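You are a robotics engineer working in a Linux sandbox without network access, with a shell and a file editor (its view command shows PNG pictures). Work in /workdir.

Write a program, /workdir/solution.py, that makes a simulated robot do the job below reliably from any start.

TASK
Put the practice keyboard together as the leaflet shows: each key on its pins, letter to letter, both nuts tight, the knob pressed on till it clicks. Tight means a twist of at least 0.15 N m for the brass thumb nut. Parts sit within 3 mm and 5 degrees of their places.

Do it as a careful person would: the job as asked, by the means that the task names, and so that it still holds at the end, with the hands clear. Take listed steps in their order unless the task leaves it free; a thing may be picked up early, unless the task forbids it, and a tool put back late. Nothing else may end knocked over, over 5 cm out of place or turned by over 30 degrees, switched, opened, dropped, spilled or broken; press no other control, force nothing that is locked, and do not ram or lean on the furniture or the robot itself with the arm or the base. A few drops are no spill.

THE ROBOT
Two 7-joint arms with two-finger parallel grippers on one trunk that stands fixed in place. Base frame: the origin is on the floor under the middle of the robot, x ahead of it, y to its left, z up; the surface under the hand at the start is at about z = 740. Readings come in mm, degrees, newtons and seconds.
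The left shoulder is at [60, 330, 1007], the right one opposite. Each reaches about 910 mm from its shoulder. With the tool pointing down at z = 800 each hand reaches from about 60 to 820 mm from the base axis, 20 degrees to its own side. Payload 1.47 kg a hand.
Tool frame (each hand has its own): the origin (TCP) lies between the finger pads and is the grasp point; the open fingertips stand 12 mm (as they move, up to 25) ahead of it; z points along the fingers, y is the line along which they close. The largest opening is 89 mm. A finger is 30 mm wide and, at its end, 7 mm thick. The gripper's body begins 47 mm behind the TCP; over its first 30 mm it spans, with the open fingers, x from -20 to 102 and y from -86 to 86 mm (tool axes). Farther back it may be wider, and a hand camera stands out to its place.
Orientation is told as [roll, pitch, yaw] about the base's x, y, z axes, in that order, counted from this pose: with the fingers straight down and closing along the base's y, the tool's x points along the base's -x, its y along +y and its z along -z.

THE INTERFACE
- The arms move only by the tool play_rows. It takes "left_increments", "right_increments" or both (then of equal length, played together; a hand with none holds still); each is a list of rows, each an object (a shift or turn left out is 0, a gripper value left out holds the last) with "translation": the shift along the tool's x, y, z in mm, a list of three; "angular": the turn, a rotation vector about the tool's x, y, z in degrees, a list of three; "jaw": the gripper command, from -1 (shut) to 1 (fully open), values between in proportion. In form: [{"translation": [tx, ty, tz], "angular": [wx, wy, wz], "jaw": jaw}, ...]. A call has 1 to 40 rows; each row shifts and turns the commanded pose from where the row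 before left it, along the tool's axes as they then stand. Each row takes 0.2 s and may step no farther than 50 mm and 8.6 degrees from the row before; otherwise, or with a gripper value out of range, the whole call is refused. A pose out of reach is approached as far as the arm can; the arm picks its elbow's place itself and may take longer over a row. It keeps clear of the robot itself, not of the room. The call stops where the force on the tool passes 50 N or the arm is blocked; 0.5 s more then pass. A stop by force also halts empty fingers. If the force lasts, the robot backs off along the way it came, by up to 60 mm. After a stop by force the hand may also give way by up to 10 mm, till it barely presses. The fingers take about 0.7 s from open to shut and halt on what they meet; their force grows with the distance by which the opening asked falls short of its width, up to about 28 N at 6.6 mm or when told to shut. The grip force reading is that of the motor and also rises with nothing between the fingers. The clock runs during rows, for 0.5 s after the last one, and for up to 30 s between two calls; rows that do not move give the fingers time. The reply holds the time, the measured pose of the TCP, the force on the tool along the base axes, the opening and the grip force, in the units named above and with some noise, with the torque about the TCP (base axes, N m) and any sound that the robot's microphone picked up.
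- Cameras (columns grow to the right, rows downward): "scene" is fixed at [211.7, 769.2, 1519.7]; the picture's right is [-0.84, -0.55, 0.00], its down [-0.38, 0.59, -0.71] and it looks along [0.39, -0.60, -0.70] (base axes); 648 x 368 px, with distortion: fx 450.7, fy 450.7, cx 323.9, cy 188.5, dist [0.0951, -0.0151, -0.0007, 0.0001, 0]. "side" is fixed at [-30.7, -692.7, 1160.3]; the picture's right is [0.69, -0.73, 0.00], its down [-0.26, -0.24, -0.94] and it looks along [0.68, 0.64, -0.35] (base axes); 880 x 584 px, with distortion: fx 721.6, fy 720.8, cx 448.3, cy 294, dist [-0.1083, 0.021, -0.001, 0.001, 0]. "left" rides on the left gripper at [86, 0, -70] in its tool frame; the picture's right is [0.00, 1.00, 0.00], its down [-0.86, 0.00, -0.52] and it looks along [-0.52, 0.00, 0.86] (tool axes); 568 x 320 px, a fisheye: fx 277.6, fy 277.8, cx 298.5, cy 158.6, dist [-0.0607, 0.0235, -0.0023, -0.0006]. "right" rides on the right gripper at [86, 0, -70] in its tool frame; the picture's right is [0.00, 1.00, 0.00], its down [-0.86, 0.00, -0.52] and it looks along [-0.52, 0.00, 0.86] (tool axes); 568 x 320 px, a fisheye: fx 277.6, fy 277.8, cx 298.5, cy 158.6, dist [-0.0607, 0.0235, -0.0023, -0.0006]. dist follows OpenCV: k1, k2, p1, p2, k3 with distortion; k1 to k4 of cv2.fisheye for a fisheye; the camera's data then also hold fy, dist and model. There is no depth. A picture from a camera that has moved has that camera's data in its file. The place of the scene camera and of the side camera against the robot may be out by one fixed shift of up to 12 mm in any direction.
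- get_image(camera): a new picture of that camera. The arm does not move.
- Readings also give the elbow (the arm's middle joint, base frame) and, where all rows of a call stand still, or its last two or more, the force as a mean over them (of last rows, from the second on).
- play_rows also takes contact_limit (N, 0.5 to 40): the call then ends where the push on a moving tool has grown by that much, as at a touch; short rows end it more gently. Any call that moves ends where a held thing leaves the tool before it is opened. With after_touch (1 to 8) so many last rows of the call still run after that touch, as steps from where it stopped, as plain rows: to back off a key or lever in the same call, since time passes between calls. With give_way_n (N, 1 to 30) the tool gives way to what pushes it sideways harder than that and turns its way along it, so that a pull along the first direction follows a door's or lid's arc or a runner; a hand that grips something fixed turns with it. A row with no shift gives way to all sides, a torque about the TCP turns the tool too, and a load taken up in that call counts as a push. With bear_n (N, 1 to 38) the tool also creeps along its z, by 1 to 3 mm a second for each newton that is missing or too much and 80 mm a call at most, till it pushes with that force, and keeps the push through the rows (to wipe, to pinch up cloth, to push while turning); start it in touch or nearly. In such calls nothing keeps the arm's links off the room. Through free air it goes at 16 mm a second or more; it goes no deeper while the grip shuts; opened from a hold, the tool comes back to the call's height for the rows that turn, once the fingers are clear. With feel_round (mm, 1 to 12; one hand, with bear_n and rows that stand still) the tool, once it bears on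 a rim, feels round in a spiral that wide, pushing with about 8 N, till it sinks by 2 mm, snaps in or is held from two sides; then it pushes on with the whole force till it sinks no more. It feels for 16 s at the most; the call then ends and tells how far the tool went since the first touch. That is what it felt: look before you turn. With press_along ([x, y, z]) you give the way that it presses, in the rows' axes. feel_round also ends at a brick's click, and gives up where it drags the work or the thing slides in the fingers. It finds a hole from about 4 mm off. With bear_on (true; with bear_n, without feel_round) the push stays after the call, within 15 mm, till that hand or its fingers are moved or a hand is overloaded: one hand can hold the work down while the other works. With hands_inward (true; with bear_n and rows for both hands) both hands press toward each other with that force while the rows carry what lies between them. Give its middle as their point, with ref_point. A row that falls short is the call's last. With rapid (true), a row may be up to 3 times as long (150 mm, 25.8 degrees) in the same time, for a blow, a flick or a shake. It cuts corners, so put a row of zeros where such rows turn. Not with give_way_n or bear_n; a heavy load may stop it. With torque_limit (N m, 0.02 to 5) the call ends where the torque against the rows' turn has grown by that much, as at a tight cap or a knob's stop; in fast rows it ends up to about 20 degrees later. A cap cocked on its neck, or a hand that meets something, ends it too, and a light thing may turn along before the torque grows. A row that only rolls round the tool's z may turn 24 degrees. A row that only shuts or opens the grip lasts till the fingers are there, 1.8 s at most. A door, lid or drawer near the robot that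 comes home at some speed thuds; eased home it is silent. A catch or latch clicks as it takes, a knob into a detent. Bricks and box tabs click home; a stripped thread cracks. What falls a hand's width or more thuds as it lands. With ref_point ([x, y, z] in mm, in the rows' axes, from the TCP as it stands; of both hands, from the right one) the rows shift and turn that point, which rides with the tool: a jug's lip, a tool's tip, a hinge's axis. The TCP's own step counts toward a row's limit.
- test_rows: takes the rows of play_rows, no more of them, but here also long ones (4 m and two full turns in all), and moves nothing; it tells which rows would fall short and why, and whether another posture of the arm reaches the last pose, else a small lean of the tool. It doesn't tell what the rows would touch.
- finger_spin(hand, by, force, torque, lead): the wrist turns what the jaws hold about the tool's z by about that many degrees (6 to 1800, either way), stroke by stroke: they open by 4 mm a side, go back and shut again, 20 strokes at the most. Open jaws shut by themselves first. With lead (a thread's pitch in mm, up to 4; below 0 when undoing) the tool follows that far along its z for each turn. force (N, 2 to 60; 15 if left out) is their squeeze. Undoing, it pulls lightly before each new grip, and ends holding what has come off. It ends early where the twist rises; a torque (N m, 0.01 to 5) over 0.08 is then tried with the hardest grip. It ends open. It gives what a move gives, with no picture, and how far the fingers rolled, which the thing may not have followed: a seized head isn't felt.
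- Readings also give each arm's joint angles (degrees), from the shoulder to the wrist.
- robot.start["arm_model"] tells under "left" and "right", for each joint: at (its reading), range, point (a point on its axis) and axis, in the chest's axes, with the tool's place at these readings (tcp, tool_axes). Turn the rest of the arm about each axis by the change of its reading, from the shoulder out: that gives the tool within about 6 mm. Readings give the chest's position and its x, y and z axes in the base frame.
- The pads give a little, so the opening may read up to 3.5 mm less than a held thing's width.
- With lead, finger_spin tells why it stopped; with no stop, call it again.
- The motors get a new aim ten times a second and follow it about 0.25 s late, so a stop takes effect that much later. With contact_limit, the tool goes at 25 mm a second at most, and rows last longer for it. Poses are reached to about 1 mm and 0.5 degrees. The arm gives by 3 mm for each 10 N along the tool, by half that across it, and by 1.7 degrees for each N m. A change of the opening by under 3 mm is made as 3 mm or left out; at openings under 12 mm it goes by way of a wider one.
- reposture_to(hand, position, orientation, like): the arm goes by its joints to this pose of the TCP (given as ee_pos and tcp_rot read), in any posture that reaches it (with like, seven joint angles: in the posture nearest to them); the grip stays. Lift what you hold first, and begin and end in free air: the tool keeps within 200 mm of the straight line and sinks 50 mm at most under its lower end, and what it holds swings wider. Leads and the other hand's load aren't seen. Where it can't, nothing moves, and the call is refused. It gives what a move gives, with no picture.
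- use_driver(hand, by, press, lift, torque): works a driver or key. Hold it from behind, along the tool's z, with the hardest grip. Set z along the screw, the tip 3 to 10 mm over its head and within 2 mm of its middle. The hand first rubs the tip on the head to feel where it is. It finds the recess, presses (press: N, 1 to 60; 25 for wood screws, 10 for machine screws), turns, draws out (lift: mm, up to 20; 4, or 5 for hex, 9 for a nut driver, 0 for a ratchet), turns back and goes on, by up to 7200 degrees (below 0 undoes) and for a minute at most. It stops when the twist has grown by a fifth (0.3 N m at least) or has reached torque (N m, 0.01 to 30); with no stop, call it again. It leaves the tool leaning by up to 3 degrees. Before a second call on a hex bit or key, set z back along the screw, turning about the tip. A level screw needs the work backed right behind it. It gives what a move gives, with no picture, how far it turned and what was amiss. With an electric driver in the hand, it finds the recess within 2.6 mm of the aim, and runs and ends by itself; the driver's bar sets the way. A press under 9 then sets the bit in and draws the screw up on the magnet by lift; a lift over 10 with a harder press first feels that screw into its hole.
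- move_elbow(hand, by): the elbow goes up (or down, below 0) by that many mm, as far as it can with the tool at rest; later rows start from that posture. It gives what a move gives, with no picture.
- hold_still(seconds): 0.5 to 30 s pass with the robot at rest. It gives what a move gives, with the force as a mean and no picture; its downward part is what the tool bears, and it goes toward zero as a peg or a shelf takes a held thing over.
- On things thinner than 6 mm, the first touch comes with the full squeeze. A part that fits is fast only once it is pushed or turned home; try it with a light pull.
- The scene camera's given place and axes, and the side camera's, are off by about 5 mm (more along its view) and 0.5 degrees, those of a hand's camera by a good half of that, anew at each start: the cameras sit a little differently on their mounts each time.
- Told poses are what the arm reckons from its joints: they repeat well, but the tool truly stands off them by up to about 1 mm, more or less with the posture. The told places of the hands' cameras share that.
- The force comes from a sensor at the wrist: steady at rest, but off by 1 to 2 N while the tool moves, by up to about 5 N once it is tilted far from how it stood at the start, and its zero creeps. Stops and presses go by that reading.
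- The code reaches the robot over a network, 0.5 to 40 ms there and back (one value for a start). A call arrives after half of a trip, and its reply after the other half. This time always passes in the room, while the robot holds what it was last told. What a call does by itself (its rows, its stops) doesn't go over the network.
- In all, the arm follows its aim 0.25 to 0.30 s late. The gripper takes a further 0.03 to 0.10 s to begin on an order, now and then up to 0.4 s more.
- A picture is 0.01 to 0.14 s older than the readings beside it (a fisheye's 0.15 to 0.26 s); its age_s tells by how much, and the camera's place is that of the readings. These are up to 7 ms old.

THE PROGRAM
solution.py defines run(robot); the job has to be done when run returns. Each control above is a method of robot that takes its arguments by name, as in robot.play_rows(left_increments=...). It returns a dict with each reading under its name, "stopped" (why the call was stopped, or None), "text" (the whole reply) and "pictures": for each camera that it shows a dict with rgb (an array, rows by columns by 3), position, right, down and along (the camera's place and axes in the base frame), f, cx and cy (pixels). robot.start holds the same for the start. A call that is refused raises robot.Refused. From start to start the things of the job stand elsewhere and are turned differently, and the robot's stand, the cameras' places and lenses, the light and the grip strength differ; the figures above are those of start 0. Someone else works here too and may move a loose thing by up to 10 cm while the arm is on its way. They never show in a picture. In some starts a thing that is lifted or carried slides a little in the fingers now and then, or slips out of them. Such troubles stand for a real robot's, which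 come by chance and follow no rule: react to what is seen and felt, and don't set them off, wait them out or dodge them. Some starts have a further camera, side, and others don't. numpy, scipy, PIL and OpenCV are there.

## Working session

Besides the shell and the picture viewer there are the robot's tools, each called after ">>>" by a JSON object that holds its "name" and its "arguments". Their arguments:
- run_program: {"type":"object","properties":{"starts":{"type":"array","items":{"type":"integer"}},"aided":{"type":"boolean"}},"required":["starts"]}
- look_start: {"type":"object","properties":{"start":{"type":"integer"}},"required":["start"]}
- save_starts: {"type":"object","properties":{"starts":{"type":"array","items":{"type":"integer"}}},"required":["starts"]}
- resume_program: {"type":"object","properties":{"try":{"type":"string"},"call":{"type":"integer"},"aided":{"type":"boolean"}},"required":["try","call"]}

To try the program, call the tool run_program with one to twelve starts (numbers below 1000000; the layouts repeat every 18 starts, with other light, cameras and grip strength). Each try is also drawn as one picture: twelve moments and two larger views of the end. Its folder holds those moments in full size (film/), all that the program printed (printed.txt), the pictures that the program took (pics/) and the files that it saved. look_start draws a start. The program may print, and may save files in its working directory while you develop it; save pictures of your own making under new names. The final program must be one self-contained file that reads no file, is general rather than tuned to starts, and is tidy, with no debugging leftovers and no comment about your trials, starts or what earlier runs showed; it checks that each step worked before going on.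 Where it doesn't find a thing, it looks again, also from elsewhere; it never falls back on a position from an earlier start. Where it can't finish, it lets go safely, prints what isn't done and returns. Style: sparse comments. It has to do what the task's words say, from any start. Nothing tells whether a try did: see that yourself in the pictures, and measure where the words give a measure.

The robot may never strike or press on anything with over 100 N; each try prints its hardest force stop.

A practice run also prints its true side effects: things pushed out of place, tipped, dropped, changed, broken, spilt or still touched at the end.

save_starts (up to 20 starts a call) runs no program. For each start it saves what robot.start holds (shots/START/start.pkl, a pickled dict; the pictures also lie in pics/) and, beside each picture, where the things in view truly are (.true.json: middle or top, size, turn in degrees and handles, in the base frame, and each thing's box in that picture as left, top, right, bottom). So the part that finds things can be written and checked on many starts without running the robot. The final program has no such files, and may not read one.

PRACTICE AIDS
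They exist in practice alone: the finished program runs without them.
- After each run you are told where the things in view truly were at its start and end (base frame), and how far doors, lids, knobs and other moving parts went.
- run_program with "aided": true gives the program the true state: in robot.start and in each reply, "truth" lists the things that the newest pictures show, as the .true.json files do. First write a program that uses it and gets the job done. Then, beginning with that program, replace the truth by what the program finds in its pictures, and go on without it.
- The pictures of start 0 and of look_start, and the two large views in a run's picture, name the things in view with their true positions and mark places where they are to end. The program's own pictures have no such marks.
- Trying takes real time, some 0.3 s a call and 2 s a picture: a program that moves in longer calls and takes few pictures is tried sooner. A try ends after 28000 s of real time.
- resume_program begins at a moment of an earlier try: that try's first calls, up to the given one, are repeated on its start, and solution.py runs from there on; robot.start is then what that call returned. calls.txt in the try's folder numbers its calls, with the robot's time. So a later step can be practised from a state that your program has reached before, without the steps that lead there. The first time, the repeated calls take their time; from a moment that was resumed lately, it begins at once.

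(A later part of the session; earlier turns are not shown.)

```bash
cd /workdir/dev; cat p2_fit.py
```

```text
# ---------------------------------------------------------------- fitting outlines to pictures

class Outline:
    """Points on a thing's edges, each with the way out of the thing and the colour step across the edge."""

    def __init__(self):
        self.points, self.tangents, self.outward, self.step = (np.zeros((0, 3)) for _ in range(4))
        self.tags = np.zeros(0, str)

    def add(self, points, tangents, outward, step, tag):
        count = len(points)
        for name, value in (("points", points), ("tangents", tangents), ("outward", outward), ("step", step)):
            setattr(self, name, np.vstack([getattr(self, name), np.broadcast_to(value, (count, 3))]))
        self.tags = np.r_[self.tags, np.broadcast_to(tag, count)]
        return self

    def line(self, a, b, step, tag="", spacing=4.0, outward=None):
        """Seen from above, the thing lies to the left of the way from a to b."""
        a, b = np.array(a, float), np.array(b, float)
        length = np.linalg.norm(b - a)
        along = (b - a) / length
        count = max(1, round(length / spacing))
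        inset = min(1.0, length / 4)
        places = inset + (np.arange(count) + 0.5) / count * (length - 2 * inset)
        outward = np.cross(along, UP) if outward is None else outward
        return self.add(a + places[:, None] * along, along, outward, step, tag)

    def ring(self, centre, radius, step, tag="", count=16):
        angles = np.arange(count) * 2 * np.pi / count
        outward = np.stack([np.cos(angles), np.sin(angles), 0 * angles], 1)
        return self.add(np.array(centre) + radius * outward, np.cross(UP, outward), outward, step, tag)

    def loop(self, corners, z, step, tag="", spacing=4.0):
        for a, b in zip(corners, corners[1:] + corners[:1]):
            if math.dist(a, b) > 1:
                self.line((*a, z), (*b, z), step, tag, spacing)
        return self

    def join(self, other, shift=0.0):
        return self.add(other.points + shift, other.tangents, other.outward, other.step, other.tags)

    def only(self, keep):
        part = Outline()
        for name in vars(self):
            setattr(part, name, getattr(self, name)[keep])
        return part


def find_edges(view, camera, pose, outline, reach, clear):
    """Looks across each projected point, up to reach pixels, for the expected colour step."""
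    pixels = view.pixels(apply(pose, outline.points), camera)
    along = view.pixels(apply(pose, outline.points + 0.2 * outline.tangents), camera) - pixels
    out = view.pixels(apply(pose, outline.points + 0.2 * outline.outward), camera) - pixels
    along /= np.linalg.norm(along, axis=1, keepdims=True) + 1e-9
    normal = along[:, ::-1] * (1, -1)
    normal *= np.where((normal * out).sum(1) < 0, -1, 1)[:, None]
    offsets = np.arange(-reach - 1.25, reach + 1.26, 0.25)
    grid = pixels[:, None] + offsets[None, :, None] * normal[:, None]
    colour = sum(view.sample(grid + side * along[:, None], how=cv2.INTER_CUBIC) for side in (-0.7, 0, 0.7)) / 3
    level = (colour * outline.step[:, None]).sum(2)
    drop = level[:, :-8] - level[:, 8:]
    offsets = offsets[4:-4]
    peaks = (drop[:, 1:-1] >= drop[:, :-2]) & (drop[:, 1:-1] > drop[:, 2:])
    merit = np.where(peaks, drop[:, 1:-1] * (1 - 0.35 * (offsets[1:-1] / reach) ** 2), 0)
    best = merit.argmax(1) + 1
    row = np.arange(len(best))
    before, top, after = drop[row, best - 1], drop[row, best], drop[row, best + 1]
    offset = offsets[best] + 0.125 * np.clip((before - after) / np.minimum(before - 2 * top + after, -1e-6), -1, 1)
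    found = pixels + offset[:, None] * normal
    seen = view.sample(pixels, clear, cv2.INTER_NEAREST) > 0
    strong = seen & (merit.max(1) > 7) & (view.sample(found, clear, cv2.INTER_NEAREST) > 0)
    return found, normal, strong, seen


class Fit:
    """Adjusts numbers so that outlines fall on edges; layout(numbers) gives (camera, pose) for each shot."""

    def __init__(self, shots, layout, spread, reaches, start=None):
        spread = np.array(spread, float)
        masks = [view.clear() for view, _ in shots]
        x = np.zeros(len(spread)) if start is None else np.array(start, float)

        def misses(numbers):
            return np.concatenate([((view.pixels(apply(pose, outline.points), camera) - found) * normal).sum(1)
                                   for (view, outline), (camera, pose), (found, normal, _, _)
                                   in zip(shots, layout(numbers), edges)])

        for reach in reaches:
            edges = [find_edges(view, camera, pose, outline, reach, mask)
                     for (view, outline), (camera, pose), mask in zip(shots, layout(x), masks)]
            strong = np.concatenate([edge[2] for edge in edges])
            miss = misses(x)
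            slope = np.stack([(misses(x + 0.01 * unit) - miss) / 0.01 for unit in np.eye(len(x))], 1)
            change = np.zeros(len(x))
            for scale in np.geomspace(reach, max(0.3, reach / 7), 6):
                weight = strong / (1 + ((miss + slope @ change) / scale) ** 2) ** 2 / max(0.35, reach / 5) ** 2
                stiffness = slope.T @ (weight[:, None] * slope) + np.diag(spread ** -2.0)
                change = -np.linalg.solve(stiffness, slope.T @ (weight * miss) + x / spread ** 2)
            x = x + change
        self.x = x
        self.miss = misses(x)
        self.seen = np.concatenate([edge[3] for edge in edges])
        self.strong, self.good = strong, strong & (np.abs(self.miss) < 0.8)
        self.tags = np.concatenate([outline.tags for _, outline in shots])
        self.doubt = np.sqrt(np.diag(np.linalg.inv(stiffness)))

    def share(self, *tags):
        chosen = self.seen & (np.isin(self.tags, tags) if tags else True)
        return self.good[chosen].sum() / max(chosen.sum(), 1)

    def count(self, *tags):
        return int((self.good & (np.isin(self.tags, tags) if tags else True)).sum())


def fit_pose(views, outline, pose, spread, reaches):
    """The pose of a thing; spread tells how far each of its six numbers may be out."""
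    fit = Fit([(view, outline) for view in views], lambda x: [(view.pose, nudged(pose, x)) for view in views],
              spread, reaches)
    fit.pose = nudged(pose, fit.x)
    return fit


# ---------------------------------------------------------------- the keyboard's base
# Its frame: x from the low keys to the high ones, y toward the back, z up from the table.

PITCH, LOW_C_X = 23.5, -60.0
DOT_Y, WHITE_PIN_Y, BLACK_PIN_Y, REAR_PIN_Y = -83.0, -52.0, -10.0, 64.0
FLOOR_Z, FELT_Z, SEAT_Z, DECK_Z = 20.0, 21.4, 22.0, 39.5
BASE_X, BASE_Y, WELL_X, WELL_Y = (-149.7, 147.3), (-93.0, 89.0), (-72.5, 117.0), (-76.0, 77.0)
NOTES = ("low C", "D", "E", "F", "G", "A", "B", "high C")
DOT_COLOURS = ((205, 40, 35), (235, 135, 40), (225, 205, 50), (50, 165, 70), (50, 175, 220), (150, 105, 215),
               (235, 150, 200), (205, 40, 35))
BRIGHT = np.array([0.3, 0.59, 0.11])
REDDER = np.array([0.7, 0.0, -0.7])


def base_outline(felts):
    outline = Outline()
    for i in range(8):
        outline.ring((LOW_C_X + i * PITCH, DOT_Y, FLOOR_Z), 7.1, (0.65, 0.5, -0.2), "dot")
    for i in range(7):
        y = -66.45 + 6.48 * i
        outline.line((-137, y - 1.5, DECK_Z), (-88, y - 1.5, DECK_Z), -BRIGHT, "slot", 10)
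        outline.line((-88, y + 1.5, DECK_Z), (-137, y + 1.5, DECK_Z), -BRIGHT, "slot", 10)
    if felts:
        for y in (WHITE_PIN_Y, BLACK_PIN_Y, REAR_PIN_Y):
            outline.line((-50, y - 8.15, FELT_Z), (100, y - 8.15, FELT_Z), REDDER, "felt", 8)
        for y in (WHITE_PIN_Y, BLACK_PIN_Y):
            outline.line((100, y + 8.15, FELT_Z), (-50, y + 8.15, FELT_Z), REDDER, "felt", 8)
    return outline


def spot_base(view):
    """A rough pose of the base from its row of coloured dots, or None."""
    area, step = (330, 800, -400, 500), 1.5
    picture, seen = view.from_above(area, TABLE + FLOOR_Z, step)
    red, green, blue = np.moveaxis(np.log(picture + 20), -1, 0)
    rim = np.zeros((17, 17), np.float32)
    cv2.circle(rim, (8, 8), 7, 1)
    around = lambda image: cv2.filter2D(image, -1, rim / rim.sum())
    within = lambda image: cv2.GaussianBlur(image, (0, 0), 2)
    warm = np.log(picture[..., 0] + picture[..., 1] + 30)
    dot = np.clip(within(warm) - around(warm), -0.3, 0.6) * np.clip(around(blue - red) * 3, 0, 1) * seen
    tint = np.clip(within(blue - green), -0.5, 0.5) * np.clip(dot, 0, None)
    best = (2.2, None)
    for yaw in np.arange(-135, -44.9, 1.5):
        along = turn([0, 0, yaw])[:2, 0] * PITCH / step
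        total = 0
        for i, sign in enumerate((0, -1, -1, -1, 0, 1, 1, 0)):
            rows, columns = (i - 3.5) * along
            move = np.float32([[1, 0, -columns], [0, 1, -rows]])
            total = total + cv2.warpAffine((dot + sign * tint).astype(np.float32), move, dot.shape[::-1])
        row, column = np.unravel_index(total.argmax(), total.shape)
        if total[row, column] > best[0]:
            middle = flat(area[0] + row * step, area[2] + column * step, TABLE, yaw)
            best = (total[row, column], middle @ frame((-LOW_C_X - 3.5 * PITCH, -DOT_Y, 0)))
    return best[1]


def locate_base(view, felts=True):
    """The base as one picture shows it, whether or not that camera is calibrated."""
    pose = spot_base(view)
    if pose is None:
        return None
    outline = base_outline(felts)
    pose = fit_pose([view], outline.only(outline.tags != "slot"), pose, (6, 6, 6, 0.3, 0.3, 2), (5, 4, 3, 2)).pose
    fit = fit_pose([view], outline, pose, (3, 3, 3, 0.3, 0.3, 1), (2, 1.5, 1.5))
    return fit if fit.count("dot") > 60 and fit.share() > 0.55 else None


def calibrate(views, fits):
    """A hand camera's offset on its mount and the base's pose, from views of the base at several yaws."""
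    first = fits[0].pose
    base = flat(first[0, 3], first[1, 3], TABLE, yaw_of(first))
    place = lambda x: base @ flat(x[6], x[7], x[8], x[9])
    marks = box((-60, 105), (-83, 64), (20,))
    spread = np.array([4, 4, 5, 0.4, 0.4, 0.4, 20, 20, 0.3, 5])

    def apart(x):
        gaps = [apply(inverse(nudged(view.told, x)) @ place(x), marks) - apply(inverse(view.pose) @ fit.pose, marks)
                for view, fit in zip(views, fits)]
        return np.r_[np.ravel(gaps) / 0.5, x / spread]

    x = np.zeros(10)
    for _ in range(3):
        miss = apart(x)
        slope = np.stack([(apart(x + 0.01 * unit) - miss) / 0.01 for unit in np.eye(10)], 1)
        x = x - np.linalg.lstsq(slope, miss, rcond=None)[0]
    wobble = np.tile([0.1, 0.1, 0.15], len(views))
    layout = lambda x: [(shifted(nudged(view.told, x), x[10 + 3 * i:13 + 3 * i]), place(x))
                        for i, view in enumerate(views)]
    fit = Fit([(view, base_outline(True)) for view in views], layout, np.r_[spread, wobble], (2, 1.5, 1.5),
              np.r_[x, 0 * wobble])
    fit.mount, fit.pose = fit.x[:6], place(fit.x)
    return fit
```

```bash
cd /workdir/dev; cat p3_parts.py
```

```text
# ---------------------------------------------------------------- the loose parts
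# A key's frame has the base's y, so that it only moves along x and z to its seat.

def slab(xs, ys, zs, top_xs=None, top_ys=None):
    ring = lambda x, y, z: np.array([(x[0], y[0], z), (x[1], y[0], z), (x[1], y[1], z), (x[0], y[1], z)], float)
    return ring(xs, ys, zs[0]), ring(top_xs or xs, top_ys or ys, zs[1])


def drum(radii, zs):
    angles = np.arange(24) * np.pi / 12
    return tuple(np.stack([r * np.cos(angles), r * np.sin(angles), 0 * angles + z], 1) for r, z in zip(radii, zs))


class Shape:
    """A part as convex pieces, with the colour step at its rim and the marks on its top."""

    def __init__(self, name, pieces, step=None, marks=None):
        self.name, self.pieces, self.marks, self.rimmed = name, pieces, marks or Outline(), step is not None
        self.corners = np.vstack([np.vstack(piece) for piece in pieces])
        self.low, self.high = self.corners.min(0), self.corners.max(0)
        self.middle = (self.low + self.high) / 2
        self.faces = [np.unique(ConvexHull(np.vstack(piece)).equations.round(6), axis=0) for piece in pieces]
        self.edges = Outline()
        for lower, upper in pieces:
            for a, b in [*zip(lower, np.roll(lower, 1, 0)), *zip(upper, np.roll(upper, 1, 0)), *zip(lower, upper)]:
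                spacing = 1.5 if 8 < math.dist(a[:2], b[:2]) < 15 else 3.5
                self.edges.line(a, b, step if self.rimmed else BRIGHT, "rim", spacing, outward=UP)

    def blocks(self, eye, points, before=np.inf):
        """Which sight lines from the eye through the points meet the part."""
        hit = np.zeros(len(points), bool)
        for faces in self.faces:
            closing = (points - eye) @ faces[:, :3].T
            when = -(faces[:, :3] @ eye + faces[:, 3]) / np.where(np.abs(closing) < 1e-9, 1e-9, closing)
            enter = np.where(closing < 0, when, 0).max(1)
            hit |= (enter < np.where(closing >= 0, when, np.inf).min(1)) & (enter < before)
        return hit

    def outline(self, view, pose):
        eye = apply(inverse(pose), view.pose[:3, 3])
        points = self.edges.points
        side = np.cross(self.edges.tangents, points - eye)
        side /= np.linalg.norm(side, axis=1, keepdims=True) + 1e-9
        plus, minus = self.blocks(eye, points + 0.05 * side), self.blocks(eye, points - 0.05 * side)
        shown = (plus != minus) & self.rimmed
        rim = self.edges.only(shown)
        rim.outward = np.where(plus[:, None], -side, side)[shown]
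        return rim.join(self.marks.only(~self.blocks(eye, self.marks.points, 0.995)))


KEY_FRONT, KEY_NOTCH, KEY_REAR, KEY_TOP, KEY_DOT_Y = -74.0, -26.0, 76.0, 16.0, -57.5
SLOT_EDGES = LOW_C_X - PITCH / 2 + np.r_[np.arange(5) * 3 * PITCH / 5, (3 + np.arange(8) * 4 / 7) * PITCH, 8 * PITCH]
SLOT_X = (SLOT_EDGES[:-1] + SLOT_EDGES[1:]) / 2
WHITE_SLOTS, BLACK_SLOTS = (0, 2, 4, 5, 7, 9, 11, 12), (1, 3, 6, 8, 10)


def white_key(index):
    slot, centre = WHITE_SLOTS[index], LOW_C_X + index * PITCH
    tail = (SLOT_EDGES[slot] - centre + 0.5, SLOT_EDGES[slot + 1] - centre - 0.5)
    tint = np.array(DOT_COLOURS[index]) - 235.0
    marks = Outline().ring((0, KEY_DOT_Y, KEY_TOP), 8.6, tint / np.abs(tint).sum(), "dot", 24)
    marks.ring((SLOT_X[slot] - centre, REAR_PIN_Y, KEY_TOP), 2.5, -BRIGHT, "hole", 8)
    right = [(11.25, KEY_FRONT), (11.25, KEY_NOTCH), (tail[1], KEY_NOTCH), (tail[1], KEY_REAR)]
    left = [(tail[0], KEY_REAR), (tail[0], KEY_NOTCH), (-11.25, KEY_NOTCH), (-11.25, KEY_FRONT)]
    marks.loop(right + left, KEY_TOP, (0.1, 0.3, 0.6), "rim", 3.0)
    return Shape(NOTES[index], [slab((-11.25, 11.25), (KEY_FRONT, KEY_NOTCH), (0, KEY_TOP)),
                                slab(tail, (KEY_NOTCH - 1, KEY_REAR), (0, KEY_TOP))], marks=marks)


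def panel_marks():
    marks = Outline().loop([(-110, -4), (110, -4), (110, 4), (-110, 4)], 12, (0.6, 0.4, 0), "stripe")
    for x in (-136, 136):
        marks.ring((x, 0, 12), 3.3, (0, -0.4, -0.6), "hole", 10)
    return marks


WHITE_KEYS = [white_key(index) for index in range(8)]
BLACK_KEY = Shape("black key", [slab((-5.75, 5.75), (-24.5, 75.6), (0, KEY_TOP)),
                                slab((-5.75, 5.75), (-24.5, 37.5), (KEY_TOP, 27), (-5, 5), (-20.5, 37.5))],
                  (-0.5, -0.3, -0.3), Outline().ring((0, REAR_PIN_Y, KEY_TOP), 2.5, -BRIGHT, "hole", 12))
PANEL = Shape("top panel", [slab((-150, 150), (-25, 25), (0, 12))], -REDDER, panel_marks())
GOLD_RIM, GOLD_TOP = (0.4, 0.3, -1.0), (0.4, 0.6, -0.7)
NUT = Shape("nut", [drum((10.9, 11.85), (2.4, 11.5)), drum((11.85, 10.15), (11.5, 16))], GOLD_RIM,
            Outline().ring((0, 0, 16), 10.15, GOLD_TOP, "top", 24))
KNOB = Shape("knob", [drum((11.1, 11.8), (0.8, 10.6)), drum((11.8, 10.6), (10.6, 18))], GOLD_RIM,
             Outline().ring((0, 0, 18), 10.6, GOLD_TOP, "top", 24))
STUD = Shape("stud", [drum((3.1, 3.1), (0, 8.5))], (0.8, 0.3, -0.3))


def is_round(shape):
    return shape in (NUT, KNOB)


class Part:
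    def __init__(self, shape, pose, merit=1.0):
        self.shape, self.pose, self.merit = shape, pose, merit

    @property
    def centre(self):
        return apply(self.pose, self.shape.middle)

    def hides(self, view, points):
        local = inverse(self.pose)
        return self.shape.blocks(apply(local, view.pose[:3, 3]), apply(local, points), 0.99)

    def distance(self, points):
        """How far points lie beside the part, seen from above."""
        corners = apply(self.pose, self.shape.corners)[:, :2].astype(np.float32)
        middle, size, angle = cv2.minAreaRect(corners)
        local = (np.asarray(points)[..., :2] - middle) @ turn([0, 0, angle])[:2, :2]
        return np.linalg.norm(np.maximum(np.abs(local) - np.array(size) / 2, 0), axis=-1)


def fit_shape(views, shape, pose, spread, reaches):
    """Like fit_pose, but turning about the part's middle and with its rim as each view sees it."""
    middle = frame(shape.middle)
    place = lambda x: nudged(pose @ middle, x) @ inverse(middle)
    spread = np.r_[spread, [0.5] * 2 * (len(views) - 1)]
    layout = lambda x: [(shifted(view.pose, (*x[4 + 2 * i:6 + 2 * i], 0)) if i else view.pose, place(x))
                        for i, view in enumerate(views)]
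    fit = None
    for stage in reaches:
        now = pose if fit is None else place(fit.x)
        fit = Fit([(view, shape.outline(view, now)) for view in views], layout, spread, stage, fit and fit.x)
    fit.pose = place(fit.x)
    return fit


# ---------------------------------------------------------------- finding parts on the table

PALE, DARK, GOLD, BLUE = range(4)
UNSEEN = 9.0


def ramp(values, low, high):
    return np.clip((values - low) / (high - low), 0, 1)


def classify(view):
    """For each pixel, how pale, dark, golden, blue or wooden it is, judged against the table top."""
    if not hasattr(view, "classes"):
        soft = cv2.GaussianBlur(view.rgb, (0, 0), 0.8)
        warmth = np.log((soft[..., 0] + 12) / (soft[..., 2] + 12))
        light = (soft @ BRIGHT).astype(np.float32)
        likely = (view.clear(6) > 0) & (warmth > 0.2) & (warmth < 1.1) & (soft[..., 1] > 0.65 * soft[..., 0]) & (light > 60)
        usual = np.median(warmth[likely]) if likely.sum() > 2000 else 0.55
        weight = (likely & (np.abs(warmth - usual) < 0.25)).astype(np.float32) + 1e-5
        spread = lambda image: cv2.blur(cv2.blur(image, (31, 31)), (31, 31))
        view.shine = light / np.maximum(spread(light * weight) / spread(weight), 50)
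        grey = ramp(warmth, 0.7 * usual, 0.35 * usual)
        blue = ramp(warmth, -0.35, -0.6)
        dark = np.maximum(ramp(view.shine, 0.55, 0.4), grey * ramp(view.shine, 0.75, 0.6)) * (1 - blue)
        gold = ramp(warmth, usual + 0.35, usual + 0.7) * (1 - dark) * (soft[..., 1] > 0.55 * soft[..., 0])
        pale = grey * ramp(view.shine, 0.65, 0.85) * (1 - blue)
        wood = np.clip(1 - pale - dark - gold - blue, 0, 1) * (soft[..., 1] > 0.6 * soft[..., 0])
        view.classes = np.dstack([pale, dark, gold, blue]).astype(np.float32), wood.astype(np.float32)
    return view.classes


def sharpness(view, points):
    """How well a view shows the table at these points."""
    ray = view.pose[:3, 3] - points
    distance = np.linalg.norm(ray, axis=-1)
    return (view.focal[0] / distance) ** 2 * np.maximum(ray[..., 2] / distance, 0) ** 3


class Chart:
    """What several views together show on the table, seen from above."""
    corner, step, size = np.array([160.0, -620.0]), 2.0, (440, 730)

    def __init__(self, views, level=0.0):
        x, y = np.mgrid[:self.size[0], :self.size[1]] * self.step + self.corner[:, None, None]
        self.points = points = np.stack([x, y, np.full(x.shape, TABLE + level + 14)], -1)
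        total, self.cover, self.bare = 0, 0, False
        for view in views:
            pixels, ground, clear = view.pixels(points), view.pixels(points - 14 * UP), view.clear(4)
            sharp = sharpness(view, points).astype(np.float32)
            weight = sharp * view.sample(pixels, clear, cv2.INTER_NEAREST)
            kinds, wood = classify(view)
            total = total + weight[..., None] * view.sample(pixels, kinds)
            self.cover = self.cover + weight
            self.bare = self.bare | (view.sample(ground, wood * clear) > 0.6) & (sharp > 0.01)
        self.classes = total / (self.cover[..., None] + 1e-3)

    def clear_off(self, part):
        covered = part.distance(self.points) < 3
        self.classes[covered], self.bare = 0, self.bare | covered

    @classmethod
    def cells(cls, points):
        return (np.asarray(points)[..., :2] - cls.corner) / cls.step

    @classmethod
    def index(cls, points):
        cells = np.round(cls.cells(points)).astype(np.int32)
        return tuple(np.clip(cells[..., i], 0, cls.size[i] - 1) for i in (0, 1))

    def bars(self, kind, length, width, rim, least):
        """Places where a bar of this kind stands out from what lies round it: (score, x, y, direction)."""
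        image = np.ascontiguousarray(self.classes[..., kind])
        half = int((length / 2 + rim) / self.step) + 2
        row, column = np.mgrid[-half:half + 1, -half:half + 1] * self.step
        best, heading = np.full(image.shape, -1.0, np.float32), np.zeros(image.shape)
        for angle in np.arange(0, 180, 450 / length) if length > width else [0]:
            c, s = math.cos(math.radians(angle)), math.sin(math.radians(angle))
            along, across = np.abs(row * c + column * s), np.abs(column * c - row * s)
            inside = ramp(along - length / 2, 1, -1) * ramp(across - width / 2, 1, -1)
            beside = (along < length / 2) * (np.abs(across - width / 2 - rim) < 3)
            beyond = (across < width / 2) * (np.abs(along - length / 2 - rim / 2) < 3)
            kernel = inside / inside.sum() - 0.7 * beside / beside.sum() - 0.3 * beyond / beyond.sum()
            score = cv2.filter2D(image, -1, kernel.astype(np.float32), borderType=cv2.BORDER_CONSTANT)
            heading[score > best] = angle
            best = np.maximum(best, score)
        on_table = cv2.blur(self.bare.astype(np.float32), (half + 15,) * 2) > 0.25
        rows, columns = np.nonzero(on_table & (best > least) & (best >= cv2.dilate(best, np.ones((11, 11), np.uint8))))
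        return sorted(((best[r, c], *(self.corner + self.step * np.array([r, c])), heading[r, c]) for r, c in zip(rows, columns)), reverse=True)


def best_views(views, pose, shape, count=3, least=0.02):
    """The views that show most of a part most sharply."""
    points = apply(pose, shape.edges.points[::5])
    merits = []
    for view in views:
        shown = view.sample(view.pixels(points), view.clear(), cv2.INTER_NEAREST).mean()
        merits.append(shown ** 2 * sharpness(view, points).mean() * (shown > 0.4))
    return [views[i] for i in np.argsort(merits)[::-1][:count] if merits[i] > max(least, 0.12 * max(merits))]


def circle(centre, radius, count=16):
    return Outline().ring(centre, radius, BRIGHT, count=count).points


def carry(poses, points):
    """The points as each of a stack of poses carries them."""
    return np.einsum("nij,pj->npi", poses[:, :3, :3], points) + poses[:, None, :3, 3]


def hue_of(colours):
    level = np.log(np.asarray(colours, float) + 25)
    return level - level.mean(-1, keepdims=True)


def dot_gaps(views, poses):
    """For a white key at each pose: how far the colour where its dot would be lies from each note's."""
    spots = np.vstack([circle((0, KEY_DOT_Y, KEY_TOP), 6.3, 12), circle((0, -39, KEY_TOP), 6, 6)])
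    hues, gaps = hue_of(DOT_COLOURS), np.full((len(poses), 8), np.nan)
    for view in views:
        pixels = view.pixels(carry(poses, spots))
        shown = (view.sample(pixels, view.clear(), cv2.INTER_NEAREST) > 0).mean(1) > 0.9
        shown &= sharpness(view, carry(poses, spots[:1])[:, 0]) > 0.06
        seen = hue_of(view.sample(pixels))
        white = seen[:, 12:].mean(1, keepdims=True)
        seen = seen[:, :12] - white
        strength = np.clip(seen.mean(1) @ hues.T / (hues ** 2).sum(1), 0.4, 1.4)
        apart = np.linalg.norm(seen[:, :, None] - strength[:, None, :, None] * hues, axis=-1).mean(1)
        gap = apart / (strength * np.linalg.norm(hues, axis=1)) + 2 * np.maximum(np.linalg.norm(white, axis=-1) - 0.15, 0)
        gaps = np.fmin(gaps, np.where(shown[:, None], gap, np.nan))
    return np.nan_to_num(gaps, nan=UNSEEN)


def hole_contrast(view, pose):
    """How much darker than its top a black key is where its hole should be."""
    line = box((0,), REAR_PIN_Y + np.array([-1.5, 0, 1.5, -8, -6.5, 6.5, 8]), (KEY_TOP,))
    light = view.sample(view.pixels(apply(pose, line))) @ BRIGHT + 8
    return 1 - light[:3].min() / min(light[3:5].mean(), light[5:].mean())


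ROUGH, ROUGH_REACH = (5, 6, 0.3, 0.01, 0.01, 3), ((5, 4), (3, 2, 1.5))
STOCK = {**dict.fromkeys(WHITE_KEYS, 1), BLACK_KEY: 5, PANEL: 1, NUT: 2, KNOB: 1}


def merit_of(part):
    return part.merit


def lying(shape, x, y, yaw):
    return flat(x, y, TABLE, yaw) @ frame(-shape.middle * (1, 1, 0))


def rated(views, shape, pose, reaches=ROUGH_REACH, known=False):
    """The part as fitted to the views that show it best, with a merit; a known white key need not show its dot."""
    near = best_views(views, pose, shape)
    if not near:
        return Part(shape, pose, 0.0)
    fit = fit_shape(near, shape, pose, ROUGH, reaches)
    merit = np.mean((fit.strong / (1 + (fit.miss / 0.9) ** 4))[fit.seen]) if fit.seen.any() else 0.0
    if shape in WHITE_KEYS:
        gap = dot_gaps(views, fit.pose[None])[0, WHITE_KEYS.index(shape)]
        merit -= 0.1 if known and gap == UNSEEN else 0.6 * np.clip(gap - 0.3, 0, 1)
    if shape is BLACK_KEY:
        merit += 0.25 * np.mean([ramp(hole_contrast(view, fit.pose), 0.1, 0.45) for view in near]) - 0.1
    return Part(shape, fit.pose, merit)


def refound(view, shape, pose):
    """The part in a close view, wherever near this pose it lies."""
    shifts = ([(x, y, 0) for x, y in ((0, 0), (5, 0), (-5, 0), (0, 5), (0, -5))] if is_round(shape) else
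              [(along, 0, 0) if shape is PANEL else (0, along, 0) for along in (0, 6, -6, 13, -13)])
    poses = [pose, lying(shape, *apply(pose, shape.middle)[:2], yaw_of(pose) + 180)] if shape is BLACK_KEY else [pose]
    return max((rated([view], shape, pose @ frame(shift), ((8, 5), (3, 2, 1.5)), True) for pose in poses for shift in shifts), key=merit_of)


def polished(views, part):
    """The best match near a first one that may have caught on a shadow."""
    for _ in range(2):
        if part.merit < 0.8:
            x, y = part.centre[:2]
            poses = [lying(part.shape, x, y, yaw_of(part.pose) + yaw) @ frame((side, along, 0))
                     for yaw in (-5, 5, 175, 185) for side in (-3, 3) for along in (-4, 4)]
            part = max([part] + [rated(views, part.shape, pose) for pose in poses], key=merit_of)
    return part


def white_key_at(views, x, y, heading):
    found = []
    for yaw in (heading - 90, heading + 90):
        pose = lying(WHITE_KEYS[1], x, y, yaw)
        tries = np.array([pose @ frame((dx, dy, 0)) for dx in range(-8, 9, 2) for dy in range(-20, 21, 2)])
        gaps = dot_gaps(views, tries)
        for index in np.argsort(gaps.min(0))[:3]:
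            if gaps[:, index].min() < 0.6:
                found.append(rated(views, WHITE_KEYS[index], tries[gaps[:, index].argmin()]))
    return found


def guess_parts(views, chart, wanted):
    guesses = []
    if wanted & set(WHITE_KEYS):
        for _, x, y, heading in chart.bars(PALE, 150, 13, 15, 0.35)[:24]:
            guesses += white_key_at(views, x, y, heading)
    if BLACK_KEY in wanted:
        for score, x, y, heading in chart.bars(DARK, 98, 10, 16, 0.3)[:12]:
            best = max((rated(views, BLACK_KEY, lying(BLACK_KEY, x, y, heading + way) @ frame((0, along, 0)))
                        for way in (-90, 90) for along in (-6, 6)), key=merit_of)
            guesses.append(polished(views, best) if score > 0.6 else best)
    if wanted & {NUT, KNOB}:
        for _, x, y, _ in chart.bars(GOLD, 18, 18, 14, 0.25)[:8]:
            guesses += [rated(views, shape, lying(shape, x, y, 0)) for shape in (NUT, KNOB)]
    if PANEL in wanted:
        for _, x, y, heading in chart.bars(BLUE, 296, 46, 8, 0.35)[:3]:
            guesses.append(rated(views, PANEL, lying(PANEL, x, y, heading)))
    return guesses


def on_table(chart, part):
    low, high = part.shape.low - 16, part.shape.high + 16
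    around = Outline().loop([low[:2], (high[0], low[1]), high[:2], (low[0], high[1])], 0, BRIGHT).points
    return chart.bare[chart.index(apply(part.pose, around))].mean() > (0.3 if part.merit > 0.75 else 0.55)


def strays_on(base, fitted, views):
    """Nuts and knobs that lie loose on the keyboard."""
    found = []
    for level in (DECK_Z - 0.5, DECK_Z + 12):
        chart = Chart(views, level)
        chart.bare = base.distance(chart.points) < 20
        for (_, x, y, _), shape in itertools.product(chart.bars(GOLD, 18, 18, 14, 0.25)[:5], (NUT, KNOB)):
            part = rated(views, shape, raised(lying(shape, x, y, 0), level))
            if part.merit > 0.68 and all(other.distance(part.centre) > 8 for other in fitted if is_round(other.shape)):
                found.append(part)
    return found


def find_parts(views, chart, stock, fixed, earlier=()):
    """The best matches for so many parts of each shape; what was found earlier stands if it is now out of sight."""
    guesses = [part for part in guess_parts(views, chart, {shape for shape in stock if stock[shape]}) if on_table(chart, part)]
    guesses += [rated(views, part.shape, part.pose, known=True) if best_views(views, part.pose, part.shape, least=0.25) else part
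                for part in earlier]
    parts = []
    for part in sorted(guesses, key=merit_of, reverse=True):
        shape = part.shape
        inside = apply(part.pose, shape.middle + np.linspace(-0.4, 0.4, 9)[:, None] * (shape.high - shape.low) * (0, 1, 0))
        if (part.merit > (0.4 if is_round(shape) else 0.5) and sum(other.shape is shape for other in parts) < stock[shape]
                and all((other.distance(inside) > 0).mean() > 0.6 for other in parts + fixed * bool(part.pose[2, 3] < TABLE + 20))):
            parts.append(part)
    return parts
```

```bash
cd /workdir/dev; cat p4_plan.py; cat harness.py; cat dv.py
```

```text
# ---------------------------------------------------------------- room to move

STUDS, STUD_Z, SHAFT, SHAFT_Z = ((-138.0, 64.0), (134.0, 64.0)), 60.0, (-112.5, 3.8), 52.0
BASE = Shape("base", [slab(BASE_X, BASE_Y, (0, DECK_Z))]
             + [slab((x - 3, x + 3), (y - 3, y + 3), (DECK_Z, STUD_Z)) for x, y in (*STUDS, SHAFT)])
WALLS = Shape("walls", [slab(xs, (WELL_Y[0], BASE_Y[1]), (0, DECK_Z)) for xs in ((BASE_X[0], WELL_X[0]), (WELL_X[1], BASE_X[1]))]
              + [slab(WELL_X, (WELL_Y[1], BASE_Y[1]), (0, DECK_Z))])


def disc(radius):
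    return cv2.getStructuringElement(cv2.MORPH_ELLIPSE, (2 * round(radius / Chart.step) + 1,) * 2)


def finger_points(opening, tip):
    half = opening / 2
    one = np.vstack([box(np.linspace(-15, 15, 5), (half, half + 7), (tip,)),
                     box((-12, 0, 12), (half + 12,), (tip - 18,)), box((-15, 0, 15), (half + 18,), (tip - 40,)),
                     box((-15, 15), (half + 30, half + 42), (tip - 60,))])
    return np.vstack([one, one * (1, -1, 1)])


BODY_POINTS = np.vstack([box((-20, 20), np.linspace(-45, 45, 7), (-47,)),
                         box(np.linspace(38, 102, 5), (-30, -15, 0, 15, 30), (-47,)), box((102,), (-30, 0, 30), (-77,)),
                         circle((0, 0, -120), 55)[::2], circle((0, 0, -220), 55)[::2]])


def hand_points(opening, tip=None):
    return np.vstack([finger_points(opening, tip or tip_length(opening)), BODY_POINTS])


def heights_of(parts):
    heights = np.zeros(Chart.size, np.float32)
    for part in parts:
        for piece in part.shape.pieces:
            corners = apply(part.pose, np.vstack(piece))
            hull = cv2.convexHull(np.round(Chart.cells(corners)[:, ::-1]).astype(np.int32))
            heights = np.maximum(heights, cv2.fillConvexPoly(0 * heights, hull, float(corners[:, 2].max() - TABLE)))
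    return heights


def room_on(bare, cover, parts):
    """For each cell, how far it lies from all that was seen to be neither table top nor a part; below 0 inside."""
    known = cv2.morphologyEx(bare.astype(np.uint8), cv2.MORPH_OPEN, disc(6)) | cv2.dilate(
        (heights_of(parts) > 0).astype(np.uint8), disc(4))
    count, labels = cv2.connectedComponents(known)
    known = labels == 1 + np.argmax(np.bincount(labels.ravel(), minlength=2)[1:])
    other = cv2.morphologyEx((~known & (cover > 0.01)).astype(np.uint8), cv2.MORPH_OPEN, disc(20))
    return Chart.step * (cv2.distanceTransform(1 - other, cv2.DIST_L2, 3) - cv2.distanceTransform(other, cv2.DIST_L2, 3))


class Relief:
    """Tells how near a set of points comes to the parts on the table and to whatever else stands there."""
    CLASH = 1000

    def __init__(self, parts, room):
        heights = heights_of(parts)
        self.layers = [(cv2.dilate(heights, disc(margin)), over, cost)
                       for margin, over, cost in ((2, 2, self.CLASH), (8, 6, 40), (18, 12, 12))]
        self.room = room

    def crowding(self, points):
        cells, z = Chart.index(points), points[..., 2] - TABLE
        cost = (np.maximum(30 - (self.room[cells] + np.clip(0.3 * z, 0, 20) * (z < 140) + 999 * (z > 320)).min(-1), 0) / 3) ** 2
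        for heights, over, price in self.layers:
            top = heights[cells]
            cost = cost + price * ((top > 0) & (z < top + over)).any(-1)
        return cost


# ---------------------------------------------------------------- choosing grips

class Grip:
    """How a hand takes a part: the tool's pose in the part's frame before and after the fingers shut."""

    def __init__(self, arm, before, after, width, opening, cost):
        self.arm, self.before, self.after, self.width, self.opening, self.cost = arm, before, after, width, opening, cost


def twins(shape, pose):
    """The poses in which the part looks and fits the same."""
    return [pose @ flat(0, 0, 0, yaw) for yaw in range(0, 360, 15 if is_round(shape) else 180 if shape is PANEL else 360)]


def fitting_hold(shape):
    """The tool's pose in the part's frame for fitting it, and the width between the fingers."""
    if shape in WHITE_KEYS:
        place, depth, yaw, width = (0, -44), 8, 90, 22.5
    elif shape is BLACK_KEY:
        place, depth, yaw, width = (0, 14), 13, 90, 11.5
    elif shape is PANEL:
        place, depth, yaw, width = (40, 0), 9.5, 0, 50
    else:
        place, depth, yaw, width = (0, 0), 12, 0, shape.high[0] - shape.low[0]
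    return tool((*place, shape.high[2] - depth + tip_length(width)), yaw), width


def handles(shape):
    """Where a part can be taken just to carry it: x, y, the fingers' yaw, the width, the cost."""
    if is_round(shape):
        return [(0, 0, 0, shape.high[0] - shape.low[0], 0)]
    if shape is PANEL:
        return [(x, 0, 0, 50, (x / 10) ** 2) for x in range(-120, 121, 20)]
    if shape is BLACK_KEY:
        places = [(0, y, 11.5) for y in (-14, 5, 25, 45, 64)]
    else:
        tail = shape.pieces[1][0][:, 0]
        places = [(0, y, 22.5) for y in (-64, -46)] + [(tail.mean(), y, np.ptp(tail)) for y in (-4, 20, 44, 64)]
    return [(x, y, yaw, width, abs(y - shape.middle[1]) / 6) for x, y, width in places for yaw in (90, -90)]


def strain(arm, poses, spare=9):
    slack, wind = arm.slack(poses), 180 - np.abs(arm.winding(poses) - 180)
    across = -arm.side * poses[..., 1, 3]
    cost = np.maximum(25 - slack, 0) + 3 * np.maximum(16 - wind, 0) + np.maximum(across - 120, 0) / 2
    for place in arm.balked:
        cost = cost + 200 * (np.linalg.norm(poses[..., :2, 3] - place, axis=-1) < 50)
    return np.where((slack < 7) | (wind < spare) | (across > 190), Relief.CLASH, cost)


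def turning(arm, poses, others):
    return np.abs(arm.winding(poses) - arm.winding(others))


def fitting_costs(arm, shape, poses, seats, relief):
    """For a part at each pose: what it costs this arm to fit it, with which opening and on which seat."""
    hold, width = fitting_hold(shape)
    takes, puts = poses @ hold, np.array(seats) @ hold
    crowding = np.array([relief.crowding(carry(takes, hand_points(width + gap, tip_length(width)))) + price
                         for gap, price in ((16, 0), (8, 15))])
    ways = (strain(arm, puts, 5) + turning(arm, takes[:, None], puts[None]) / 20
            + np.linalg.norm(takes[:, None, :2, 3] - puts[:, :2, 3], axis=-1) / 30)
    return strain(arm, takes) + 20 * arm.parked + crowding.min(0) + ways.min(1), width + np.array([16, 8])[crowding.argmin(0)], ways.argmin(1)


def plan_fitting(arms, part, seats, relief):
    """The best way to take a part and fit it in one go: the grip, the part's pose for it and the seat."""
    poses, plans = np.array(twins(part.shape, part.pose)), []
    hold, width = fitting_hold(part.shape)
    for arm in arms:
        costs, openings, chosen = fitting_costs(arm, part.shape, poses, seats, relief)
        i = costs.argmin()
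        plans.append((Grip(arm, hold, hold, width, openings[i], costs[i]), poses[i], seats[chosen[i]]))
    return min(plans, key=lambda plan: plan[0].cost)


def carrying_grips(arm, part, relief):
    """Ways to take a part with a leaning hand, best first."""
    shape, found = part.shape, []
    skews = (0,) if is_round(shape) else (0, -10, 10, -20, 20) if shape is PANEL else (0, -12, 12, -24, 24, -36, 36)
    rolls = (0,) if is_round(shape) else (0, -3, 3, -6, 6) if shape is PANEL else (0, -5, 5, -10, 10)
    angles = np.array(list(itertools.product(skews, range(-36, 37, 4), rolls)), float)
    leans = Rotation.from_euler("YX", angles[:, 1:], degrees=True).as_matrix() @ DOWN
    itself = Relief([part], np.full(Chart.size, 99.0))
    for twin in twins(shape, np.eye(4)):
        for x, y, yaw, width, price in handles(shape):
            tip = tip_length(width)
            lift = 2.5 - (leans @ finger_points(width + 12, tip)[:10].T)[:, 2].min(1).clip(
                None, (leans @ (finger_points(width + 12, tip)[:10] * (1, -1, 1)).T)[:, 2].min(1))
            before, after = (np.tile(np.eye(4), (len(angles), 1, 1)) for _ in range(2))
            for poses, turns in ((before, yaw + angles[:, 0]), (after, yaw + 0 * angles[:, 0])):
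                poses[:, :3, :3] = Rotation.from_euler("z", turns[:, None], degrees=True).as_matrix() @ leans
                poses[:, :3, 3] = (x, y, 0) - poses[:, :3, 2] * (tip - 7)
                poses[:, 2, 3] = lift
                poses[:] = twin @ poses
            takes = part.pose @ before
            cost = strain(arm, takes) + price + np.abs(angles) @ (1.5, 1.0, 6.0)
            for skew in skews:
                chosen = np.nonzero((angles[:, 0] == skew) & (cost < Relief.CLASH))[0]
                if not len(chosen):
                    continue
                opening = width / math.cos(math.radians(skew)) + 30 * math.tan(math.radians(abs(skew))) + 12
                body = carry(takes[chosen], BODY_POINTS)
                swung = np.array([part.pose @ twin @ flat(x, y, 0, skew * share) @ frame((-x, -y, 0)) for share in (0.5, 1)])
                total = (cost[chosen] + relief.crowding(carry(takes[chosen], hand_points(opening, tip)))
                         + itself.crowding(body) + Relief.CLASH * (body[..., 2].min(1) < TABLE + 8)
                         + (relief.crowding(carry(swung, shape.edges.points)).max() if skew else 0))
                i = chosen[total.argmin()]
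                found.append(Grip(arm, before[i], after[i], width, opening, total.min()))
    return sorted(found, key=lambda grip: grip.cost)


def plan_staging(arms, part, grip, seats, relief):
    """Where to lay down a part held like this so that it can be fitted from there: the cost and the pose."""
    shape = part.shape
    x, y, yaw = (grid.ravel() for grid in np.mgrid[290:720:24, -360:600:24, 0:360:30])
    spots = np.tile(np.eye(4), (len(x), 1, 1))
    spots[:, :3, :3] = Rotation.from_euler("z", yaw[:, None], degrees=True).as_matrix()
    spots[:, :3, 3] = np.stack([x, y, TABLE + 0 * x], 1)
    puts, take = spots @ grip.after, part.pose @ grip.before
    cost = (strain(grip.arm, puts) + turning(grip.arm, puts, take) / 15
            + np.linalg.norm(puts[:, :2, 3] - take[:2, 3], axis=1) / 25 + np.maximum(380 - x, 0) / 4)
    low, high = shape.low - 8, shape.high + 8
    floor = box(*(np.linspace(low[i], high[i], int((high[i] - low[i]) / 15) + 2) for i in (0, 1)), (0,))
    good = np.nonzero(cost < Relief.CLASH)[0]
    cost[good] += 2 * relief.crowding(carry(spots[good], floor))
    good = np.nonzero(cost < Relief.CLASH)[0]
    cost[good] += relief.crowding(carry(puts[good], hand_points(grip.width + 14)))
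    flips = twins(shape, np.eye(4))[::6 if is_round(shape) else 1]
    cost[good] += np.min([fitting_costs(arm, shape, spots[good] @ flip, seats[::3 if is_round(shape) else 1], relief)[0]
                          for arm in arms for flip in flips], 0)
    return cost.min(), spots[cost.argmin()]


def plan_fetching(arms, part, seats, relief):
    """The best way to bring a part to where it can be taken for fitting: the grip and the spot."""
    plans = []
    for arm in arms:
        for grip in carrying_grips(arm, part, relief)[:1]:
            cost, spot = plan_staging(arms, part, grip, seats, relief)
            grip.cost += cost
            plans.append((grip, spot))
    return min(plans, key=lambda plan: plan[0].cost, default=(None, None))


# ---------------------------------------------------------------- development harness
import pickle as _pk, time as _tm
_LOG = open('log.txt', 'w')
_VIEWS = []
_NOW = [0.0, 0]
def log(*a):
    np.set_printoptions(precision=2, suppress=True, linewidth=200)
    print(f'[{_NOW[1]} {_NOW[0]:.0f}]', *a, file=_LOG, flush=True)
class _Spy:
    def __init__(s, r):
        s._r = r; s.start = r.start; s.Refused = r.Refused; s._calls = open('mycalls.txt', 'w')
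    def __getattr__(s, name):
        f = getattr(s._r, name)
        def call(**k):
            r = f(**k)
            _NOW[1] += 1; _NOW[0] = r.get('time', _NOW[0])
            h = k.get('hand') or ('left' if 'left_increments' in k else 'right' if 'right_increments' in k else None)
            opts = {a: (len(b) if a.endswith('increments') else b) for a, b in k.items()}
            extra = ' | '.join(l for l in r['text'].split('\n') if not l.startswith(('time', 'left_', 'right_', 'chest', 'left joints', 'right joints')))
            rd = ' '.join(str(r.get(h + '_' + q)) for q in ('ee_pos', 'tcp_rot', 'ft_force', 'moment', 'gripper_width', 'finger_force', 'joint angles', 'elbow')) if h and name != 'test_rows' else ''
            print(_NOW[1], _NOW[0], name, opts, rd, extra, file=s._calls, flush=True)
            return r
        return call
def dump(v, name='survey.pkl'):
    d = dict(vars(v)); d['rgb'] = cv2.imencode('.png', v.rgb.astype(np.uint8))[1]; d['call'] = _NOW[1]
    d = {k: x for k, x in d.items() if k not in ('masks', 'classes', 'shine')}
    with open(name, 'ab') as f: _pk.dump(d, f)
_look = Arm.look
def _look2(self):
    v = _look(self)
    dump(v, 'views.pkl')
    _VIEWS.append(1); v.number = len(_VIEWS) - 1
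    log('view', v.number, self.name)
    return v
Arm.look = _look2
SHAPES = {s.name: s for s in WHITE_KEYS + [BLACK_KEY, PANEL, NUT, KNOB, BASE]}
RESUME = None
LIMIT, SKIP = 1e9, ()
def skipped(job, shape): return shape.name in SKIP
def checkpoint(job):
    part = lambda p: {k: (v.name if k == 'shape' else v) for k, v in vars(p).items() if k != 'views'}
    d = {k: v for k, v in vars(job).items() if k not in ('arms', 'loose', 'fitted', 'views', 'arm', 'held')}
    d['which'] = job.arms.index(job.arm)
    d['parts'] = [[part(p) for p in l] for l in (job.loose, job.fitted, [job.held] if job.held else [])]
    d['armstate'] = [{k: v for k, v in vars(a).items() if k not in ('robot', 'reply')} for a in job.arms]
    import gzip
    _pk.dump(d, gzip.open(f'state_{_NOW[1]}.pkl', 'wb')); log('checkpoint', _NOW[1])
def restore(job):
    if not RESUME: return False
    import gzip
    d = _pk.load(gzip.open(f'/workdir/runs/{RESUME[0]}/state_{RESUME[1]}.pkl', 'rb')); _NOW[1] = RESUME[1]
    for a, st in zip(job.arms, d.pop('armstate')): vars(a).update(st)
    held = []
    for l, ps in zip((job.loose, job.fitted, held), d.pop('parts')):
        for st in ps:
            p = Part(SHAPES[st.pop('shape')], st['pose']); vars(p).update(st); l.append(p)
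    job.arm = job.arms[d.pop('which')]; job.held = held[0] if held else None
    vars(job).update(d)
    return True
_run = run
def run(robot):
    t = _tm.time()
    try:
        _run(_Spy(robot))
    finally:
        log('real', _tm.time() - t, 'cpu', _tm.process_time())
import pickle, glob, json, numpy as np, cv2, sys, os
from PIL import Image
os.system('cd /workdir/dev; cat p[0-9]*.py > sol.py')
import sol
from sol import *
np.set_printoptions(precision=2,suppress=True,linewidth=180)
def views(run,name='views'):
    out=[]
    with open(f'/workdir/runs/{run}/{name}.pkl','rb') as f:
        while True:
            try: d=pickle.load(f)
            except EOFError: break
            v=View.__new__(View); v.__dict__.update(d); v.masks={}; v.rgb=cv2.imdecode(d['rgb'],1).astype(np.float32); out.append(v)
    return out
def save(a,p='/tmp/a.png'): Image.fromarray(np.clip(a,0,255).astype(np.uint8)).save(p)
def tile(ims,cols):
    h=max(i.shape[0] for i in ims);w=max(i.shape[1] for i in ims)
    ims=[np.pad(i,((0,h-i.shape[0]),(0,w-i.shape[1]),(0,0))) for i in ims]
    ims+=[ims[0]*0]*(-len(ims)%cols)
    return np.vstack([np.hstack(ims[i:i+cols]) for i in range(0,len(ims),cols)])
def up(v,s=1.0):
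    a=v.rgb if hasattr(v,'rgb') else v
    return cv2.resize(np.ascontiguousarray(a[::-1,::-1]),None,fx=s,fy=s,interpolation=cv2.INTER_CUBIC)
def truth(start):
    T={}
    for f in glob.glob(f'/workdir/shots/{start%18}/pics/*.true.json'):
        for t in json.load(open(f))['things']: T[(t['name'],tuple(t['centre']))]=t
    return list(T.values())
```

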